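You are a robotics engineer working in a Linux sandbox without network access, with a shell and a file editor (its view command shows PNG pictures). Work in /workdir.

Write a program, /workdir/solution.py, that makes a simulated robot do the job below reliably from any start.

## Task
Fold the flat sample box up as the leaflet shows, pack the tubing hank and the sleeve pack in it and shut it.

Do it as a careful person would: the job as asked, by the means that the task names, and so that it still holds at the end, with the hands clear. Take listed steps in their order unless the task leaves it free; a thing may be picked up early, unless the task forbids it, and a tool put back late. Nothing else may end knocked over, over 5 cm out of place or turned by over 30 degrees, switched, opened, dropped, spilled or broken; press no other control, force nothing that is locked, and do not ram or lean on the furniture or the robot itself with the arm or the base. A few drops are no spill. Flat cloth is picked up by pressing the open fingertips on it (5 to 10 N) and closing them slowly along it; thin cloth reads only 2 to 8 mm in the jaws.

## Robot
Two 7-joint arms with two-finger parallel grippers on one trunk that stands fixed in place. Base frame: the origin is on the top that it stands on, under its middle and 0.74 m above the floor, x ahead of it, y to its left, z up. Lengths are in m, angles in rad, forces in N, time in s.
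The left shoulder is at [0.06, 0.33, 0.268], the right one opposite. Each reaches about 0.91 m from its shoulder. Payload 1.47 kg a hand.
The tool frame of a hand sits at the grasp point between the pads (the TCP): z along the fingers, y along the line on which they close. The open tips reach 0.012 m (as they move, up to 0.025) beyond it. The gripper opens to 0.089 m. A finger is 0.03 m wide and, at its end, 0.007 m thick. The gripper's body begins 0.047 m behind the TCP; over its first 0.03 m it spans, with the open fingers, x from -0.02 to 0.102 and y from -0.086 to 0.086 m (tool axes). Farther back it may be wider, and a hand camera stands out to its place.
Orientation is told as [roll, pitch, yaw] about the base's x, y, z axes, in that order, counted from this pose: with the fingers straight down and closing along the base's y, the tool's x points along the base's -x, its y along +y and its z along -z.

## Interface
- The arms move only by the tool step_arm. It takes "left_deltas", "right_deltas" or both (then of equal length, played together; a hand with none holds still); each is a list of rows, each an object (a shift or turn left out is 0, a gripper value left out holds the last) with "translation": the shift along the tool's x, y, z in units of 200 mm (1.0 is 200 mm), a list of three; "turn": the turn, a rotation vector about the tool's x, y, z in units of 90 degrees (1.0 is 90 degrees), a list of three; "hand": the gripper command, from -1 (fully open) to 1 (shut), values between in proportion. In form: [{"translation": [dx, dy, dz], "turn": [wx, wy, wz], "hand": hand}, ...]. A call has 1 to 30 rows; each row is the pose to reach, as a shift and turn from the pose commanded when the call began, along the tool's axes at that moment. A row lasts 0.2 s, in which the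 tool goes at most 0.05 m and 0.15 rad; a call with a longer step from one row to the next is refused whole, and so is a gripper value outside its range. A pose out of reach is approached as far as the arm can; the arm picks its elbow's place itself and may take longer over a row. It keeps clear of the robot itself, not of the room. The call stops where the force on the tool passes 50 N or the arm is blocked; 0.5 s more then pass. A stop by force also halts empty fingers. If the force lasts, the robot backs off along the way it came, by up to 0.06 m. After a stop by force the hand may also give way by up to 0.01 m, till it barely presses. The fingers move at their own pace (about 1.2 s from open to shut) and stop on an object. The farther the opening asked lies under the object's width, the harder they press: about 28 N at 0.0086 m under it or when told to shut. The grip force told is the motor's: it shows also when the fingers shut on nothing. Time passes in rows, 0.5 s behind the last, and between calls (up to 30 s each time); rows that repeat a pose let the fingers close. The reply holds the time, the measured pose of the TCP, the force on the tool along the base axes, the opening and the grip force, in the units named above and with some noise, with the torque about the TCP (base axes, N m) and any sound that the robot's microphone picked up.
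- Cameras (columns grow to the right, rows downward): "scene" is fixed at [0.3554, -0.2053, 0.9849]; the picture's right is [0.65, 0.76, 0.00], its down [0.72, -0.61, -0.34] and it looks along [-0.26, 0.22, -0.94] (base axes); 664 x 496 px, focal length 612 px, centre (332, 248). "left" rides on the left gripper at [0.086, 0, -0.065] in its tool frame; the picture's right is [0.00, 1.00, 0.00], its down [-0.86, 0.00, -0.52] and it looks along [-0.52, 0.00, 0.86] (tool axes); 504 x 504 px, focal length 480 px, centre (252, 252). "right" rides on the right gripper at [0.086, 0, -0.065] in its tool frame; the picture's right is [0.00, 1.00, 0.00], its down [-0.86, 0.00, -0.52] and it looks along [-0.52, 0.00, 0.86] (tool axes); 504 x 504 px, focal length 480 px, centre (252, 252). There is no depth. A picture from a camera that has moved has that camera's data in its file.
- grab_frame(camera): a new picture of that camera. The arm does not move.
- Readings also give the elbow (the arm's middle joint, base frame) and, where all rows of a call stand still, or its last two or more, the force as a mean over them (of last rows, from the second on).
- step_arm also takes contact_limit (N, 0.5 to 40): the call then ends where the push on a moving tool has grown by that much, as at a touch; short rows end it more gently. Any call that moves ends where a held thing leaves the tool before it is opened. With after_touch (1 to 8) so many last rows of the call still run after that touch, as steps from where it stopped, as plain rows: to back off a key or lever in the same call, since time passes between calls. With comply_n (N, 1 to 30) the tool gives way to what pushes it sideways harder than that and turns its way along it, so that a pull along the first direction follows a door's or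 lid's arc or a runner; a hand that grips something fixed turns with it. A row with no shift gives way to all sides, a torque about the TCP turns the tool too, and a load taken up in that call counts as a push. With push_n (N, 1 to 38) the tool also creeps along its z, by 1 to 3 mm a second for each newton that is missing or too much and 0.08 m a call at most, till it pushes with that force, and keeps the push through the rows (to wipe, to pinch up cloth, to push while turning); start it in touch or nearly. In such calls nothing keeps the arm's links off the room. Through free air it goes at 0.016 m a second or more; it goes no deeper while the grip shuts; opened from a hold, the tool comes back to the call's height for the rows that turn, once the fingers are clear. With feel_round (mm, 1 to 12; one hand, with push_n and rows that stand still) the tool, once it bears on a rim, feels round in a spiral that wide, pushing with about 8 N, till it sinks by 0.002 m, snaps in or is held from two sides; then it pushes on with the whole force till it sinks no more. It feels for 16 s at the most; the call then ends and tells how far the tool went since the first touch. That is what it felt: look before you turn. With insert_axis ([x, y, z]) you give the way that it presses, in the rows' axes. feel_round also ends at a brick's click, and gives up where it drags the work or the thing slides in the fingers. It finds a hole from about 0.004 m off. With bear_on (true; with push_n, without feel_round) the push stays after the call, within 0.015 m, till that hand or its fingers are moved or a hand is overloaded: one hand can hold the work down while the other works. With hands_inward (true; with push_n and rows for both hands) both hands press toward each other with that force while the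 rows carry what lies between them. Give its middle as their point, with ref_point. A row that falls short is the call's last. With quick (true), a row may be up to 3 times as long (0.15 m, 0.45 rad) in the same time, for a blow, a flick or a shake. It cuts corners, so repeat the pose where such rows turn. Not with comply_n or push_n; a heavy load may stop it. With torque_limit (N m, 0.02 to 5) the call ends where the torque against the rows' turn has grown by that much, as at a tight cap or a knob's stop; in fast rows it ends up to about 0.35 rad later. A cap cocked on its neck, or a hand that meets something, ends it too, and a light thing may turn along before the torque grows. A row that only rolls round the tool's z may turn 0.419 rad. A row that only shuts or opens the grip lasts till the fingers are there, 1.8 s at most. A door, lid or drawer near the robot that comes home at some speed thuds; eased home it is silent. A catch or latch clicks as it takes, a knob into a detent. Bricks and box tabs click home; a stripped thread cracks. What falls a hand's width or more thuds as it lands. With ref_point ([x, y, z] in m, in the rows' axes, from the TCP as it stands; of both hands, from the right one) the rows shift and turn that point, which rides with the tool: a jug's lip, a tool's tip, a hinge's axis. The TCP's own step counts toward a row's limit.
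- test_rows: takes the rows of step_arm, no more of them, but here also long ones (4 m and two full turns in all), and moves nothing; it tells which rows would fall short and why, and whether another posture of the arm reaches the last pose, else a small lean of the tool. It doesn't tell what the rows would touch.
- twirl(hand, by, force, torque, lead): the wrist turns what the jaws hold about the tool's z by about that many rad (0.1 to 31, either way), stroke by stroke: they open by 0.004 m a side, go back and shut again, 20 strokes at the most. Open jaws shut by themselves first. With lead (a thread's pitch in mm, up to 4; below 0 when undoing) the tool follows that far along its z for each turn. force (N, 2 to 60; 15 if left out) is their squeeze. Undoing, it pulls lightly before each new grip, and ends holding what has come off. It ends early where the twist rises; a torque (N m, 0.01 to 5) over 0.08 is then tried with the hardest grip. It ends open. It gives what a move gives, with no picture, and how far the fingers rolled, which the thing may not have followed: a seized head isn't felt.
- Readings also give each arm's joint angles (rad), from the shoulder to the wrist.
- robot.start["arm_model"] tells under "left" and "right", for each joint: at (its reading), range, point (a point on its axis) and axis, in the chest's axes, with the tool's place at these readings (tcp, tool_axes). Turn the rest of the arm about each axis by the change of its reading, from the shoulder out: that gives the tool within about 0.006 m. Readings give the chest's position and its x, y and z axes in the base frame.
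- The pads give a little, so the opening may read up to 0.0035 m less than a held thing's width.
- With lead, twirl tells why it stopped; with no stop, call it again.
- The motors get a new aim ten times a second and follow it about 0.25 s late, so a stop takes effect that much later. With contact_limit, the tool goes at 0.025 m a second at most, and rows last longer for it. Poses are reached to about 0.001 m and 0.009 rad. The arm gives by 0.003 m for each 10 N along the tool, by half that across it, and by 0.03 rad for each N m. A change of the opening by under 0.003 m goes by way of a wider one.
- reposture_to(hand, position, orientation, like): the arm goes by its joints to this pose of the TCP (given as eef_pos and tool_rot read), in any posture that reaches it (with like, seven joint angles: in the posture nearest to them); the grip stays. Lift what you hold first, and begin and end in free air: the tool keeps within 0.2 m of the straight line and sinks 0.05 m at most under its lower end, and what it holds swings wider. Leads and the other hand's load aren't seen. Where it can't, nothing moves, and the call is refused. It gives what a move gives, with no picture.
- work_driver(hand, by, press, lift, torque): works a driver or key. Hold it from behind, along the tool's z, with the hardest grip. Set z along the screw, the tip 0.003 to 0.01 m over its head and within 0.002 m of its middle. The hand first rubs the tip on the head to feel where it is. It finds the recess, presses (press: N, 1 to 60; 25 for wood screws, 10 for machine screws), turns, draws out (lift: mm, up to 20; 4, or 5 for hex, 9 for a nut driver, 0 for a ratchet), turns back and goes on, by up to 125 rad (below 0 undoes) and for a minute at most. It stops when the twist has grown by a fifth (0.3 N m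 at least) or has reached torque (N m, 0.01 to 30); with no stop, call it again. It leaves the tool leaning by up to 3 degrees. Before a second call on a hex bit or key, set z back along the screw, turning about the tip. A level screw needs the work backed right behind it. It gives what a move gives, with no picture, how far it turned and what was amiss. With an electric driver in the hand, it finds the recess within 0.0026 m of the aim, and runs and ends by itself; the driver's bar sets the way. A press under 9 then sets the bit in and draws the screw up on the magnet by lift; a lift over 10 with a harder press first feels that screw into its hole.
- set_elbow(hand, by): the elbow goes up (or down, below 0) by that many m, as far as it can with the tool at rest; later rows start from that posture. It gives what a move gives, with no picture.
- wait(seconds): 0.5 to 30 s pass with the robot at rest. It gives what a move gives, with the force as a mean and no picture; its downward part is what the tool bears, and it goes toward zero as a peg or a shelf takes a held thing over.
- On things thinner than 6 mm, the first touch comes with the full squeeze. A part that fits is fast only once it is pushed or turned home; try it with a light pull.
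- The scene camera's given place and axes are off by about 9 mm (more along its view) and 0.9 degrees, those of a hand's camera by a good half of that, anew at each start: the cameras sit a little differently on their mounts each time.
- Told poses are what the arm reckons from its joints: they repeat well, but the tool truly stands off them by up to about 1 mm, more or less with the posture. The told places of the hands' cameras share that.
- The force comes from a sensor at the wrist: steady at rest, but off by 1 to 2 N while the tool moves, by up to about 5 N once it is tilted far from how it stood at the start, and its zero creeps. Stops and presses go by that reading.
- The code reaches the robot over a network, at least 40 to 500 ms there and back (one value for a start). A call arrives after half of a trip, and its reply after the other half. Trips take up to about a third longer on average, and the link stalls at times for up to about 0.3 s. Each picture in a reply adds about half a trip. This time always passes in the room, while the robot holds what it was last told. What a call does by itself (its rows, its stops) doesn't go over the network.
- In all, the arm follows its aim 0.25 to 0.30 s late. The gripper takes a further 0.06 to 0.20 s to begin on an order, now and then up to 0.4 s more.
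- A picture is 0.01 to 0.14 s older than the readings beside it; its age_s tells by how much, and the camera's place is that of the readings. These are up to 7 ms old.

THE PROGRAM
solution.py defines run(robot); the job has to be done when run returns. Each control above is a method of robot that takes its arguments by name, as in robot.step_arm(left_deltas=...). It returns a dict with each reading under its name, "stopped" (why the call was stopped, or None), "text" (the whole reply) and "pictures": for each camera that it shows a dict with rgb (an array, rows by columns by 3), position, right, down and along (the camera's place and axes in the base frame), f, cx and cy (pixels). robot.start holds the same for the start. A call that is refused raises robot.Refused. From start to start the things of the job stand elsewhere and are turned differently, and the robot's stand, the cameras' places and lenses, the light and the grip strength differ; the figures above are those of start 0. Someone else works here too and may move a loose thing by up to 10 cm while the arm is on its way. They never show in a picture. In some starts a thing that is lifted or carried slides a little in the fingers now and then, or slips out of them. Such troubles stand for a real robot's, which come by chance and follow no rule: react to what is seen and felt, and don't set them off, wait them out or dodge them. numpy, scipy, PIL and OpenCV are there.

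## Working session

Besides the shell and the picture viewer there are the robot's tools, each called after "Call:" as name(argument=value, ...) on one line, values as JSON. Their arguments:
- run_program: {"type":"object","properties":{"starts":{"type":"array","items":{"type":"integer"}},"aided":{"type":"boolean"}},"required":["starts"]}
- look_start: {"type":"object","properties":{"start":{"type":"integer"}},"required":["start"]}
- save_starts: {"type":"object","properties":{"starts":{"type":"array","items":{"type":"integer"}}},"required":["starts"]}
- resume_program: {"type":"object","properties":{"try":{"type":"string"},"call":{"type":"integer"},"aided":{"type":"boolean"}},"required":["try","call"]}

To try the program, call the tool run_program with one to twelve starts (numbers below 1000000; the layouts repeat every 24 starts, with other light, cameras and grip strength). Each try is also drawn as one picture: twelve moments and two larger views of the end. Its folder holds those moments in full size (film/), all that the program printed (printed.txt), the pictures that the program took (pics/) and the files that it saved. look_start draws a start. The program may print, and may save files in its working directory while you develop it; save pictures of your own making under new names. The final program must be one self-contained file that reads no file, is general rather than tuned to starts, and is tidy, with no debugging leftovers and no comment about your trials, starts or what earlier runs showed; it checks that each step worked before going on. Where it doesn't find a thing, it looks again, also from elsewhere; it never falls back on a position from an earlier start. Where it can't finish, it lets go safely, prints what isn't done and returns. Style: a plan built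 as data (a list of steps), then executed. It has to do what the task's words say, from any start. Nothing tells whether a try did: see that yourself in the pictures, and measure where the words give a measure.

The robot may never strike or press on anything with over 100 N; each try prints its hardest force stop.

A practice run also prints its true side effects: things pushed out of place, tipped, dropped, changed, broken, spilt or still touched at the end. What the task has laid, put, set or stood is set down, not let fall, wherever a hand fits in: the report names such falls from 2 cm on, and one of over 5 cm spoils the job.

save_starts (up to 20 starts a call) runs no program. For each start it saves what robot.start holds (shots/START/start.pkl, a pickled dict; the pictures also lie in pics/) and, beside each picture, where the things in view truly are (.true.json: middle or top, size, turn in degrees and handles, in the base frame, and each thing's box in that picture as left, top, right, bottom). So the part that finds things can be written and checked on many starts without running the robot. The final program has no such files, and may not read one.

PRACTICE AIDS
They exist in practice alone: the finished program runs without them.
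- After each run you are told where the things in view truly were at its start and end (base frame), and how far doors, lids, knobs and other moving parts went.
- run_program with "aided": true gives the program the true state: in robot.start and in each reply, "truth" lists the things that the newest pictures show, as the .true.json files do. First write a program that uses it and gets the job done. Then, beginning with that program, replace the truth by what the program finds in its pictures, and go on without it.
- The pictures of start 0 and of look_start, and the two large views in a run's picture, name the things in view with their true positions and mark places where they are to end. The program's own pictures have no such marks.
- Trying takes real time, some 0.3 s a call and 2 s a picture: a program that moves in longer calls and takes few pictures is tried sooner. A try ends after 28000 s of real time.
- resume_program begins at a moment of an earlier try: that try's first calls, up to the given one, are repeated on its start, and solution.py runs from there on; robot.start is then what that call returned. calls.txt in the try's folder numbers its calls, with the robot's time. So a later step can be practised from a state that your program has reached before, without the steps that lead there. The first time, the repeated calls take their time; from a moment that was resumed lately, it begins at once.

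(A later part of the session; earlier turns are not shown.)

```bash
cd /workdir && cat dev/mk.sh dev/sum.sh
```

```text
#!/bin/bash
# EYES=stub mk.sh [run call] ; EXTRA=file appended
cd /workdir
{ cat dev/core.py dev/model.py dev/plan.py dev/${EYES:-eyes}.py dev/job.py dev/steps.py dev/dbg.py $EXTRA
if [ -n "$1" ]; then echo "RESUME = $(grep "^($2, " $(find runs/$1* -name state.txt) | tail -1)"; fi
} > ${OUT:-solution.py}
python3 -m py_compile ${OUT:-solution.py}; date
#!/bin/bash
# sum.sh [run] : one line of events per start
python3 - "$@" <<'P'
import sys,glob,re,os
n=sys.argv[1] if len(sys.argv)>1 else sorted(os.listdir('/workdir/runs'))[-1][:3]
for d in sorted(glob.glob(f'/workdir/runs/{n}_*')):
    last={}; L=open(d+'/log.txt').read().split('\n'); out=[]; no=''
    for l in L:
        m=re.match(r'#(\d+)',l); no=m.group(0) if m else no
        if l.startswith('ACT'): out.append('|'+''.join(w[:2] for w in re.split('[ _]',l[4:]))[:8]+no)
        elif ' SEE ' in l:
            kv=dict(re.findall(r'([A-Z]+)=(-?\d+)',l)); ch={k:v for k,v in kv.items() if abs(int(v)-int(last.get(k,0)))>2}; last.update(ch)
            b=re.search(r'box=\[ *(\S+) +(\S+?) *\] (\S+) t(\S+)',l); off=b and max(abs(float(x)) for x in b.groups())>1.6
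            out.append(''.join(f'{k}{v}' for k,v in ch.items())+(f'({float(b[1]):.0f},{float(b[2]):.0f},{float(b[3]):.0f}'+(f',t{b[4]})' if float(b[4]) else ')') if off else ''))
        elif re.search('thud|crack|out of reach|passed its|blocked|NOTE (?!carry|hold|refused|calib)',l): out.append(no+' '+re.search('(heard|out of reach|passed its|blocked|NOTE).{0,100}|$',l)[0])
    print(d[-11:],' '.join(o for o in out if o),'| refused',sum('NOTE refused' in l for l in L),'END',re.findall(r'#\d+ (\d+s)','\n'.join(L))[-1:],open(d+'/printed.txt').read()[-40:].strip())
P
date
```

Call:
run_program(starts=[10,5,7,17,20,3], aided=true)

```text
start 10: the program ran to its end; ended at 627 s after 288 calls; force stops 0; side effects: none; picture: runs/077_start10/film.png
truly, at the start (base frame, m): flat sample box middle [0.175, -0.083, 0.002], turned 82.0 degrees; tubing hank middle [0.257, -0.316, 0.009], turned 44.0 degrees; flat sample box inside top [0.174, -0.083, 0.003], turned 82.0 degrees; sleeve pack middle [0.023, 0.104, 0.013], turned -99.0 degrees; flat sample box inner wall middle [0.303, -0.101, 0.002], turned to 0.0 degrees (shut 90.0, open 0.0); flat sample box wall top middle [0.281, -0.098, 0.002], turned to -0.0 degrees (shut 90.0, open 0.0); flat sample box right front ear middle [0.274, 0.005, 0.002], turned to -0.0 degrees (shut 90.0, open 0.0); flat sample box front wall middle [0.258, -0.095, 0.002], turned to -0.0 degrees (shut 90.0, open 0.0); flat sample box left front ear middle [0.245, -0.195, 0.002], turned to -0.0 degrees (shut 90.0, open 0.0); flat sample box right side middle [0.19, 0.017, 0.002], turned to 0.0 degrees (shut 90.0, open 0.0); flat sample box left side middle [0.161, -0.183, 0.002], turned to 0.0 degrees (shut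 90.0, open 0.0); flat sample box right back ear middle [0.108, 0.029, 0.002], turned to 0.0 degrees (shut 90.0, open 0.0); flat sample box back wall middle [0.092, -0.071, 0.002], turned to -0.0 degrees (shut 90.0, open 0.0); flat sample box left back ear middle [0.079, -0.171, 0.002], turned to 0.0 degrees (shut 90.0, open 0.0)
truly, at the end (base frame, m): flat sample box middle [0.244, -0.009, 0.002], turned 38.0 degrees; tubing hank middle [0.257, -0.316, 0.009], turned 44.0 degrees; flat sample box inside top [0.243, -0.007, 0.003], turned 38.0 degrees; sleeve pack middle [0.274, 0.291, 0.013], turned -90.0 degrees; flat sample box inner wall middle [0.291, -0.068, 0.05], turned to 79.1 degrees (shut 90.0, open 0.0); flat sample box wall top middle [0.299, -0.079, 0.035], turned to 12.2 degrees (shut 90.0, open 0.0); flat sample box left front ear middle [0.235, -0.092, 0.022], turned to 89.7 degrees (shut 90.0, open 0.0); flat sample box right back ear middle [0.254, 0.077, 0.022], turned to 88.5 degrees (shut 90.0, open 0.0); flat sample box front wall middle [0.291, -0.069, 0.017], turned to 51.7 degrees (shut 90.0, open 0.0); flat sample box right side middle [0.309, 0.042, 0.021], turned to 88.0 degrees (shut 90.0, open 0.0); flat sample box right front ear middle [0.327, -0.021, 0.022], turned to 88.6 degrees (shut 90.0, open 0.0); flat sample box left side middle [0.179, -0.059, 0.021], turned to 87.3 degrees (shut 90.0, open 0.0); flat sample box right lid wing middle [0.215, 0.178, 0.002], turned to 0.0 degrees (shut 90.0, open 0.0); flat sample box back wall middle [0.192, 0.058, 0.002], turned to 0.0 degrees (shut 90.0, open 0.0); flat sample box lid middle [0.144, 0.119, 0.002], turned to -0.0 degrees (shut 90.0, open 0.0); flat sample box left back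 ear middle [0.159, 0.003, 0.022], turned to 89.4 degrees (shut 90.0, open 0.0)
truly, parts that move: flat sample box inner wall turns from 90 (shut) to 0 (open) degrees: 0 at the start, 0 to 137 on the way, 79.1 at the end; flat sample box wall top turns from 90 (shut) to 0 (open) degrees: -0 at the start, -0 to 27.5 on the way, 12.2 at the end; flat sample box right front ear turns from 90 (shut) to 0 (open) degrees: -0 at the start, -71.6 to 142.7 on the way, 88.6 at the end; flat sample box front wall turns from 90 (shut) to 0 (open) degrees: -0 at the start, -0.2 to 90.6 on the way, 51.7 at the end; flat sample box left front ear turns from 90 (shut) to 0 (open) degrees: -0 at the start, -69.9 to 147.1 on the way, 89.7 at the end; flat sample box right side turns from 90 (shut) to 0 (open) degrees: 0 at the start, 0 to 158.5 on the way, 88 at the end; flat sample box left side turns from 90 (shut) to 0 (open) degrees: 0 at the start, 0 to 158 on the way, 87.3 at the end; flat sample box right back ear turns from 90 (shut) to 0 (open) degrees: 0 at the start, -71.5 to 117.3 on the way, 88.5 at the end
roll_in: the inner wall did not go down
roll_in: the tabs did not click home
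roll_in: the tabs did not click home
roll_in: the tabs did not click home
Stopped, as four attempts did not do it. Not done: roll the inner wall in; fold the left wing; fold the flap; fold the right wing; lift the lid off the table; raise the back wall; pack the tubing hank; pack the sleeve pack; shut the lid.

start 5: the program ran to its end; ended at 942 s after 429 calls; force stops 0; side effects: none; picture: runs/077_start5/film.png
truly, at the start (base frame, m): flat sample box middle [0.159, -0.019, 0.002], turned 99.0 degrees; tubing hank middle [0.196, -0.301, 0.009], turned -92.0 degrees; flat sample box inside top [0.158, -0.019, 0.003], turned 99.0 degrees; sleeve pack middle [0.106, 0.161, 0.013], turned 65.0 degrees; flat sample box inner wall middle [0.287, 0.001, 0.002], turned to 0.0 degrees (shut 90.0, open 0.0); flat sample box wall top middle [0.265, -0.002, 0.002], turned to -0.0 degrees (shut 90.0, open 0.0); flat sample box right front ear middle [0.227, 0.094, 0.002], turned to -0.0 degrees (shut 90.0, open 0.0); flat sample box front wall middle [0.242, -0.006, 0.002], turned to -0.0 degrees (shut 90.0, open 0.0); flat sample box left front ear middle [0.259, -0.106, 0.002], turned to -0.0 degrees (shut 90.0, open 0.0)
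truly, at the end (base frame, m): flat sample box middle [0.208, -0.059, 0.002], turned 0.0 degrees; tubing hank middle [0.196, -0.301, 0.009], turned -92.0 degrees; flat sample box inside top [0.208, -0.058, 0.003], turned 0.0 degrees; sleeve pack middle [0.254, 0.304, 0.013], turned 90.0 degrees; flat sample box lid flap middle [0.207, 0.125, 0.112], turned to 66.5 degrees (shut 90.0, open 0.0); flat sample box right lid wing middle [0.283, 0.076, 0.074], turned to 93.4 degrees (shut 90.0, open 0.0); flat sample box lid middle [0.207, 0.083, 0.061], turned to 0.7 degrees (shut 90.0, open 0.0); flat sample box wall top middle [0.208, -0.12, 0.041], turned to 83.7 degrees (shut 90.0, open 0.0); flat sample box left lid wing middle [0.131, 0.075, 0.074], turned to 95.0 degrees (shut 90.0, open 0.0); flat sample box right front ear middle [0.265, -0.12, 0.021], turned to 89.5 degrees (shut 90.0, open 0.0); flat sample box inner wall middle [0.208, -0.116, 0.022], turned to 95.2 degrees (shut 90.0, open 0.0); flat sample box front wall middle [0.208, -0.124, 0.021], turned to 89.2 degrees (shut 90.0, open 0.0); flat sample box right side middle [0.289, -0.059, 0.021], turned to 90.8 degrees (shut 90.0, open 0.0); flat sample box left front ear middle [0.151, -0.121, 0.022], turned to 89.5 degrees (shut 90.0, open 0.0); flat sample box right back ear middle [0.267, 0.002, 0.021], turned to 89.4 degrees (shut 90.0, open 0.0); flat sample box back wall middle [0.207, 0.021, 0.013], turned to 37.1 degrees (shut 90.0, open 0.0)
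truly, parts that move: flat sample box inner wall turns from 90 (shut) to 0 (open) degrees: 0 at the start, 0 to 107.8 on the way, 95.2 at the end; flat sample box wall top turns from 90 (shut) to 0 (open) degrees: -0 at the start, -0 to 98.4 on the way, 83.7 at the end; flat sample box right front ear turns from 90 (shut) to 0 (open) degrees: -0 at the start, -69.5 to 145.3 on the way, 89.5 at the end; flat sample box front wall turns from 90 (shut) to 0 (open) degrees: -0 at the start, -0.2 to 90.7 on the way, 89.2 at the end; flat sample box left front ear turns from 90 (shut) to 0 (open) degrees: -0 at the start, -68.6 to 145.6 on the way, 89.5 at the end; flat sample box right side turns from 90 (shut) to 0 (open) degrees: 0 at the start, -0.1 to 157.9 on the way, 90.8 at the end; flat sample box right back ear turns from 90 (shut) to 0 (open) degrees: 0 at the start, -69.4 to 115.5 on the way, 89.4 at the end; flat sample box left side turns from 90 (shut) to 0 (open) degrees: 0 at the start, 0 to 157.6 on the way, 88.5 at the end
put_aside: the fingers did not get the sleeve pack
pack: the tubing hank is no longer where it was seen
pack: the tubing hank is no longer where it was seen
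pack: the tubing hank is no longer where it was seen
pack: the tubing hank is no longer where it was seen
Stopped, as four attempts did not do it. Not done: pack the tubing hank; pack the sleeve pack; shut the lid.

start 7: the program ran to its end; ended at 578 s after 288 calls; force stops 0; side effects: none; picture: runs/077_start7/film.png
truly, at the start (base frame, m): flat sample box middle [0.161, -0.041, 0.002], turned 82.0 degrees; tubing hank middle [0.185, -0.273, 0.009], turned -148.0 degrees; flat sample box inside top [0.159, -0.041, 0.003], turned 82.0 degrees; sleeve pack middle [0.218, 0.22, 0.013], turned 33.0 degrees; flat sample box right front ear middle [0.26, 0.046, 0.002], turned to -0.0 degrees (shut 90.0, open 0.0); flat sample box inner wall middle [0.289, -0.06, 0.002], turned to 0.0 degrees (shut 90.0, open 0.0); flat sample box left front ear middle [0.23, -0.153, 0.002], turned to -0.0 degrees (shut 90.0, open 0.0); flat sample box wall top middle [0.267, -0.057, 0.002], turned to -0.0 degrees (shut 90.0, open 0.0); flat sample box front wall middle [0.244, -0.053, 0.002], turned to -0.0 degrees (shut 90.0, open 0.0); flat sample box right side middle [0.176, 0.059, 0.002], turned to 0.0 degrees (shut 90.0, open 0.0); flat sample box left side middle [0.146, -0.141, 0.002], turned to 0.0 degrees (shut 90.0, open 0.0)
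truly, at the end (base frame, m): flat sample box middle [0.242, -0.008, 0.002], turned 38.0 degrees; tubing hank middle [0.185, -0.273, 0.009], turned -148.0 degrees; flat sample box inside top [0.241, -0.006, 0.003], turned 38.0 degrees; sleeve pack middle [0.254, 0.306, 0.013], turned 90.0 degrees; flat sample box inner wall middle [0.288, -0.065, 0.047], turned to 75.7 degrees (shut 90.0, open 0.0); flat sample box wall top middle [0.298, -0.078, 0.035], turned to 25.9 degrees (shut 90.0, open 0.0); flat sample box left front ear middle [0.234, -0.092, 0.022], turned to 89.6 degrees (shut 90.0, open 0.0); flat sample box right back ear middle [0.251, 0.078, 0.022], turned to 88.8 degrees (shut 90.0, open 0.0); flat sample box front wall middle [0.29, -0.068, 0.017], turned to 50.6 degrees (shut 90.0, open 0.0); flat sample box right side middle [0.307, 0.044, 0.021], turned to 87.4 degrees (shut 90.0, open 0.0); flat sample box right front ear middle [0.326, -0.019, 0.022], turned to 89.1 degrees (shut 90.0, open 0.0); flat sample box left side middle [0.177, -0.059, 0.021], turned to 86.4 degrees (shut 90.0, open 0.0); flat sample box right lid wing middle [0.212, 0.178, 0.002], turned to 0.0 degrees (shut 90.0, open 0.0); flat sample box back wall middle [0.19, 0.058, 0.002], turned to 0.0 degrees (shut 90.0, open 0.0); flat sample box lid middle [0.142, 0.12, 0.002], turned to -0.0 degrees (shut 90.0, open 0.0); flat sample box left back ear middle [0.157, 0.003, 0.022], turned to 89.3 degrees (shut 90.0, open 0.0)
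truly, parts that move: flat sample box right front ear turns from 90 (shut) to 0 (open) degrees: -0 at the start, -71.8 to 144.2 on the way, 89.1 at the end; flat sample box inner wall turns from 90 (shut) to 0 (open) degrees: 0 at the start, 0 to 131.9 on the way, 75.7 at the end; flat sample box left front ear turns from 90 (shut) to 0 (open) degrees: -0 at the start, -68.7 to 145.8 on the way, 89.6 at the end; flat sample box wall top turns from 90 (shut) to 0 (open) degrees: -0 at the start, -0 to 56.9 on the way, 25.9 at the end; flat sample box front wall turns from 90 (shut) to 0 (open) degrees: -0 at the start, -0.2 to 90.7 on the way, 50.6 at the end; flat sample box right side turns from 90 (shut) to 0 (open) degrees: 0 at the start, 0 to 158.6 on the way, 87.4 at the end; flat sample box left side turns from 90 (shut) to 0 (open) degrees: 0 at the start, 0 to 157.6 on the way, 86.4 at the end; flat sample box right back ear turns from 90 (shut) to 0 (open) degrees: 0 at the start, -71.8 to 116.5 on the way, 88.8 at the end
roll_in: the tabs did not click home
roll_in: the tabs did not click home
roll_in: the tabs did not click home
roll_in: the tabs did not click home
Stopped, as four attempts did not do it. Not done: roll the inner wall in; fold the left wing; fold the flap; fold the right wing; lift the lid off the table; raise the back wall; pack the tubing hank; pack the sleeve pack; shut the lid.

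start 17: the program ran to its end; ended at 986 s after 512 calls; force stops 0; side effects: none; picture: runs/077_start17/film.png
truly, at the start (base frame, m): flat sample box middle [0.126, 0.09, 0.002], turned -87.0 degrees; tubing hank middle [0.228, 0.33, 0.009], turned -44.0 degrees; flat sample box inside top [0.128, 0.09, 0.003], turned -87.0 degrees; sleeve pack middle [0.039, -0.151, 0.013], turned 166.0 degrees; leaflet middle [0.514, 0.07, 0.133], turned -84.0 degrees; flat sample box lid flap middle [0.362, 0.101, 0.002], turned to 0.0 degrees (shut 90.0, open 0.0); flat sample box right lid wing middle [0.295, 0.007, 0.002], turned to 0.0 degrees (shut 90.0, open 0.0); flat sample box lid middle [0.288, 0.098, 0.002], turned to -0.0 degrees (shut 90.0, open 0.0); flat sample box left lid wing middle [0.286, 0.189, 0.002], turned to 0.0 degrees (shut 90.0, open 0.0); flat sample box back wall middle [0.21, 0.094, 0.002], turned to -0.0 degrees (shut 90.0, open 0.0); flat sample box right back ear middle [0.214, -0.007, 0.002], turned to 0.0 degrees (shut 90.0, open 0.0); flat sample box left back ear middle [0.204, 0.195, 0.002], turned to 0.0 degrees (shut 90.0, open 0.0); flat sample box right side middle [0.131, -0.011, 0.002], turned to 0.0 degrees (shut 90.0, open 0.0); flat sample box left side middle [0.121, 0.191, 0.002], turned to 0.0 degrees (shut 90.0, open 0.0)
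truly, at the end (base frame, m): flat sample box middle [0.21, -0.06, 0.002], turned 0.0 degrees; tubing hank middle [0.184, -0.055, 0.012], turned -15.0 degrees; flat sample box inside top [0.21, -0.058, 0.003], turned 0.0 degrees; sleeve pack middle [0.191, -0.327, 0.013], turned 88.0 degrees; flat sample box lid flap middle [0.21, 0.126, 0.112], turned to 64.8 degrees (shut 90.0, open 0.0); flat sample box right lid wing middle [0.286, 0.076, 0.074], turned to 92.8 degrees (shut 90.0, open 0.0); flat sample box lid middle [0.21, 0.082, 0.061], turned to 0.7 degrees (shut 90.0, open 0.0); flat sample box wall top middle [0.211, -0.121, 0.041], turned to 83.5 degrees (shut 90.0, open 0.0); flat sample box left lid wing middle [0.134, 0.076, 0.074], turned to 93.2 degrees (shut 90.0, open 0.0); flat sample box right front ear middle [0.268, -0.12, 0.021], turned to 89.5 degrees (shut 90.0, open 0.0); flat sample box inner wall middle [0.21, -0.117, 0.022], turned to 95.3 degrees (shut 90.0, open 0.0); flat sample box front wall middle [0.211, -0.124, 0.021], turned to 89.2 degrees (shut 90.0, open 0.0); flat sample box right side middle [0.292, -0.059, 0.021], turned to 90.2 degrees (shut 90.0, open 0.0); flat sample box left front ear middle [0.153, -0.121, 0.022], turned to 89.5 degrees (shut 90.0, open 0.0); flat sample box right back ear middle [0.269, 0.001, 0.021], turned to 89.3 degrees (shut 90.0, open 0.0); flat sample box back wall middle [0.21, 0.02, 0.013], turned to 36.9 degrees (shut 90.0, open 0.0)
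truly, parts that move: flat sample box lid flap turns from 90 (shut) to 0 (open) degrees: 0 at the start, 0 to 124.7 on the way, 64.8 at the end; flat sample box right lid wing turns from 90 (shut) to 0 (open) degrees: 0 at the start, 0 to 170.4 on the way, 92.8 at the end; flat sample box lid turns from 90 (shut) to 0 (open) degrees: -0 at the start, -0.1 to 10.5 on the way, 0.7 at the end; flat sample box left lid wing turns from 90 (shut) to 0 (open) degrees: 0 at the start, -0.1 to 169.6 on the way, 93.2 at the end; flat sample box back wall turns from 90 (shut) to 0 (open) degrees: -0 at the start, -0.2 to 74.7 on the way, 36.9 at the end; flat sample box right back ear turns from 90 (shut) to 0 (open) degrees: 0 at the start, -68.8 to 115.5 on the way, 89.3 at the end; flat sample box left back ear turns from 90 (shut) to 0 (open) degrees: 0 at the start, -69.6 to 115.6 on the way, 89.5 at the end; flat sample box right side turns from 90 (shut) to 0 (open) degrees: 0 at the start, -0.1 to 157.7 on the way, 90.2 at the end
pack: the fingers did not get the sleeve pack
pack: the sleeve pack is no longer where it was seen
pack: the sleeve pack is no longer where it was seen
pack: the sleeve pack is no longer where it was seen
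Stopped, as four attempts did not do it. Not done: pack the sleeve pack; shut the lid.

start 20: the program ran to its end; ended at 874 s after 433 calls; force stops 0; side effects: none; picture: runs/077_start20/film.png
truly, at the start (base frame, m): flat sample box middle [0.262, -0.065, 0.002], turned 73.0 degrees; tubing hank middle [0.229, -0.285, 0.009], turned 44.0 degrees; flat sample box inside top [0.26, -0.065, 0.003], turned 73.0 degrees; sleeve pack middle [0.313, 0.204, 0.013], turned 161.0 degrees; flat sample box right front ear middle [0.372, 0.006, 0.002], turned to -0.0 degrees (shut 90.0, open 0.0); flat sample box right side middle [0.291, 0.031, 0.002], turned to 0.0 degrees (shut 90.0, open 0.0); flat sample box inner wall middle [0.385, -0.103, 0.002], turned to 0.0 degrees (shut 90.0, open 0.0); flat sample box wall top middle [0.364, -0.097, 0.002], turned to -0.0 degrees (shut 90.0, open 0.0); flat sample box front wall middle [0.342, -0.09, 0.002], turned to -0.0 degrees (shut 90.0, open 0.0); flat sample box left front ear middle [0.313, -0.187, 0.002], turned to -0.0 degrees (shut 90.0, open 0.0); flat sample box right back ear middle [0.212, 0.055, 0.002], turned to 0.0 degrees (shut 90.0, open 0.0); flat sample box left side middle [0.232, -0.162, 0.002], turned to 0.0 degrees (shut 90.0, open 0.0); flat sample box back wall middle [0.181, -0.041, 0.002], turned to -0.0 degrees (shut 90.0, open 0.0); flat sample box right lid wing middle [0.13, 0.07, 0.002], turned to 0.0 degrees (shut 90.0, open 0.0); flat sample box left back ear middle [0.153, -0.138, 0.002], turned to 0.0 degrees (shut 90.0, open 0.0); flat sample box lid middle [0.106, -0.018, 0.002], turned to -0.0 degrees (shut 90.0, open 0.0)
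truly, at the end (base frame, m): flat sample box middle [0.207, -0.06, 0.002], turned 1.0 degrees; tubing hank middle [0.182, -0.058, 0.012], turned 113.0 degrees; flat sample box inside top [0.207, -0.058, 0.003], turned 1.0 degrees; sleeve pack middle [0.248, -0.058, 0.016], turned 91.0 degrees; flat sample box right lid wing middle [0.284, -0.055, 0.027], turned to 91.5 degrees (shut 90.0, open 0.0); flat sample box right side middle [0.289, -0.059, 0.021], turned to 89.4 degrees (shut 90.0, open 0.0); flat sample box right front ear middle [0.265, -0.121, 0.021], turned to 89.5 degrees (shut 90.0, open 0.0); flat sample box wall top middle [0.208, -0.121, 0.041], turned to 83.2 degrees (shut 90.0, open 0.0); flat sample box lid middle [0.207, -0.053, 0.041], turned to 92.8 degrees (shut 90.0, open 0.0); flat sample box right back ear middle [0.266, 0.001, 0.021], turned to 89.2 degrees (shut 90.0, open 0.0); flat sample box lid flap middle [0.208, -0.113, 0.026], turned to 86.3 degrees (shut 90.0, open 0.0); flat sample box inner wall middle [0.208, -0.117, 0.022], turned to 95.7 degrees (shut 90.0, open 0.0); flat sample box front wall middle [0.208, -0.125, 0.021], turned to 89.2 degrees (shut 90.0, open 0.0); flat sample box back wall middle [0.206, 0.005, 0.021], turned to 86.7 degrees (shut 90.0, open 0.0); flat sample box left back ear middle [0.147, 0.0, 0.021], turned to 89.2 degrees (shut 90.0, open 0.0); leaflet middle [-0.187, 0.058, 0.133], turned 89.0 degrees
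truly, parts that move: flat sample box right front ear turns from 90 (shut) to 0 (open) degrees: -0 at the start, -70.8 to 147 on the way, 89.5 at the end; flat sample box right side turns from 90 (shut) to 0 (open) degrees: 0 at the start, 0 to 158.3 on the way, 89.4 at the end; flat sample box inner wall turns from 90 (shut) to 0 (open) degrees: 0 at the start, 0 to 108.7 on the way, 95.7 at the end; flat sample box wall top turns from 90 (shut) to 0 (open) degrees: -0 at the start, -0 to 98.5 on the way, 83.2 at the end; flat sample box front wall turns from 90 (shut) to 0 (open) degrees: -0 at the start, -0.2 to 90.8 on the way, 89.2 at the end; flat sample box left front ear turns from 90 (shut) to 0 (open) degrees: -0 at the start, -66.3 to 145.6 on the way, 89.5 at the end; flat sample box right back ear turns from 90 (shut) to 0 (open) degrees: 0 at the start, -70.8 to 114.9 on the way, 89.2 at the end; flat sample box left side turns from 90 (shut) to 0 (open) degrees: 0 at the start, 0 to 157 on the way, 89.2 at the end
Stopped, as a move fell short: out of reach. Not done: shut the lid.

start 3: the program ran to its end; ended at 1046 s after 481 calls; force stops 0; side effects: none; picture: runs/077_start3/film.png
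truly, at the start (base frame, m): flat sample box middle [0.197, -0.048, 0.002], turned 94.0 degrees; tubing hank middle [0.203, -0.279, 0.009], turned -18.0 degrees; flat sample box inside top [0.195, -0.048, 0.003], turned 94.0 degrees; sleeve pack middle [0.032, 0.187, 0.013], turned 43.0 degrees; flat sample box right front ear middle [0.276, 0.058, 0.002], turned to -0.0 degrees (shut 90.0, open 0.0); flat sample box inner wall middle [0.326, -0.04, 0.002], turned to 0.0 degrees (shut 90.0, open 0.0); flat sample box wall top middle [0.304, -0.041, 0.002], turned to -0.0 degrees (shut 90.0, open 0.0); flat sample box front wall middle [0.281, -0.043, 0.002], turned to -0.0 degrees (shut 90.0, open 0.0); flat sample box right side middle [0.191, 0.053, 0.002], turned to 0.0 degrees (shut 90.0, open 0.0); flat sample box left front ear middle [0.288, -0.144, 0.002], turned to -0.0 degrees (shut 90.0, open 0.0); flat sample box right back ear middle [0.108, 0.047, 0.002], turned to 0.0 degrees (shut 90.0, open 0.0); flat sample box left side middle [0.203, -0.149, 0.002], turned to 0.0 degrees (shut 90.0, open 0.0); flat sample box back wall middle [0.113, -0.053, 0.002], turned to -0.0 degrees (shut 90.0, open 0.0); flat sample box left back ear middle [0.121, -0.154, 0.002], turned to 0.0 degrees (shut 90.0, open 0.0)
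truly, at the end (base frame, m): flat sample box middle [0.208, -0.06, 0.002], turned 0.0 degrees; tubing hank middle [0.182, -0.059, 0.012], turned -89.0 degrees; flat sample box inside top [0.208, -0.059, 0.003], turned 0.0 degrees; sleeve pack middle [0.254, -0.057, 0.016], turned -90.0 degrees; flat sample box right lid wing middle [0.283, -0.056, 0.029], turned to 94.3 degrees (shut 90.0, open 0.0); flat sample box right side middle [0.289, -0.06, 0.021], turned to 89.9 degrees (shut 90.0, open 0.0); flat sample box right front ear middle [0.265, -0.121, 0.021], turned to 89.5 degrees (shut 90.0, open 0.0); flat sample box wall top middle [0.208, -0.121, 0.041], turned to 83.7 degrees (shut 90.0, open 0.0); flat sample box lid flap middle [0.208, -0.113, 0.031], turned to 87.8 degrees (shut 90.0, open 0.0); flat sample box right back ear middle [0.267, 0.001, 0.021], turned to 89.2 degrees (shut 90.0, open 0.0); flat sample box lid middle [0.208, -0.053, 0.043], turned to 90.7 degrees (shut 90.0, open 0.0); flat sample box inner wall middle [0.208, -0.118, 0.022], turned to 95.2 degrees (shut 90.0, open 0.0); flat sample box front wall middle [0.208, -0.125, 0.021], turned to 89.2 degrees (shut 90.0, open 0.0); flat sample box back wall middle [0.207, 0.005, 0.021], turned to 86.5 degrees (shut 90.0, open 0.0); flat sample box left back ear middle [0.148, 0.0, 0.021], turned to 89.2 degrees (shut 90.0, open 0.0); leaflet middle [-0.202, -0.062, 0.133], turned 96.0 degrees
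truly, parts that move: flat sample box right front ear turns from 90 (shut) to 0 (open) degrees: -0 at the start, -69.6 to 145.4 on the way, 89.5 at the end; flat sample box inner wall turns from 90 (shut) to 0 (open) degrees: 0 at the start, -0.1 to 108.1 on the way, 95.2 at the end; flat sample box wall top turns from 90 (shut) to 0 (open) degrees: -0 at the start, -0 to 100.9 on the way, 83.7 at the end; flat sample box front wall turns from 90 (shut) to 0 (open) degrees: -0 at the start, -0.2 to 90.7 on the way, 89.2 at the end; flat sample box right side turns from 90 (shut) to 0 (open) degrees: 0 at the start, 0 to 157.9 on the way, 89.9 at the end; flat sample box left front ear turns from 90 (shut) to 0 (open) degrees: -0 at the start, -69.2 to 144.5 on the way, 89.5 at the end; flat sample box right back ear turns from 90 (shut) to 0 (open) degrees: 0 at the start, -69.5 to 116.1 on the way, 89.2 at the end; flat sample box left side turns from 90 (shut) to 0 (open) degrees: 0 at the start, 0 to 157.8 on the way, 89 at the end
pack: the tubing hank is no longer where it was seen
pack: the tubing hank is no longer where it was seen
pack: the tubing hank is no longer where it was seen
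pack: the fingers did not get the sleeve pack
Stopped, as a move fell short: out of reach. Not done: shut the lid.
```

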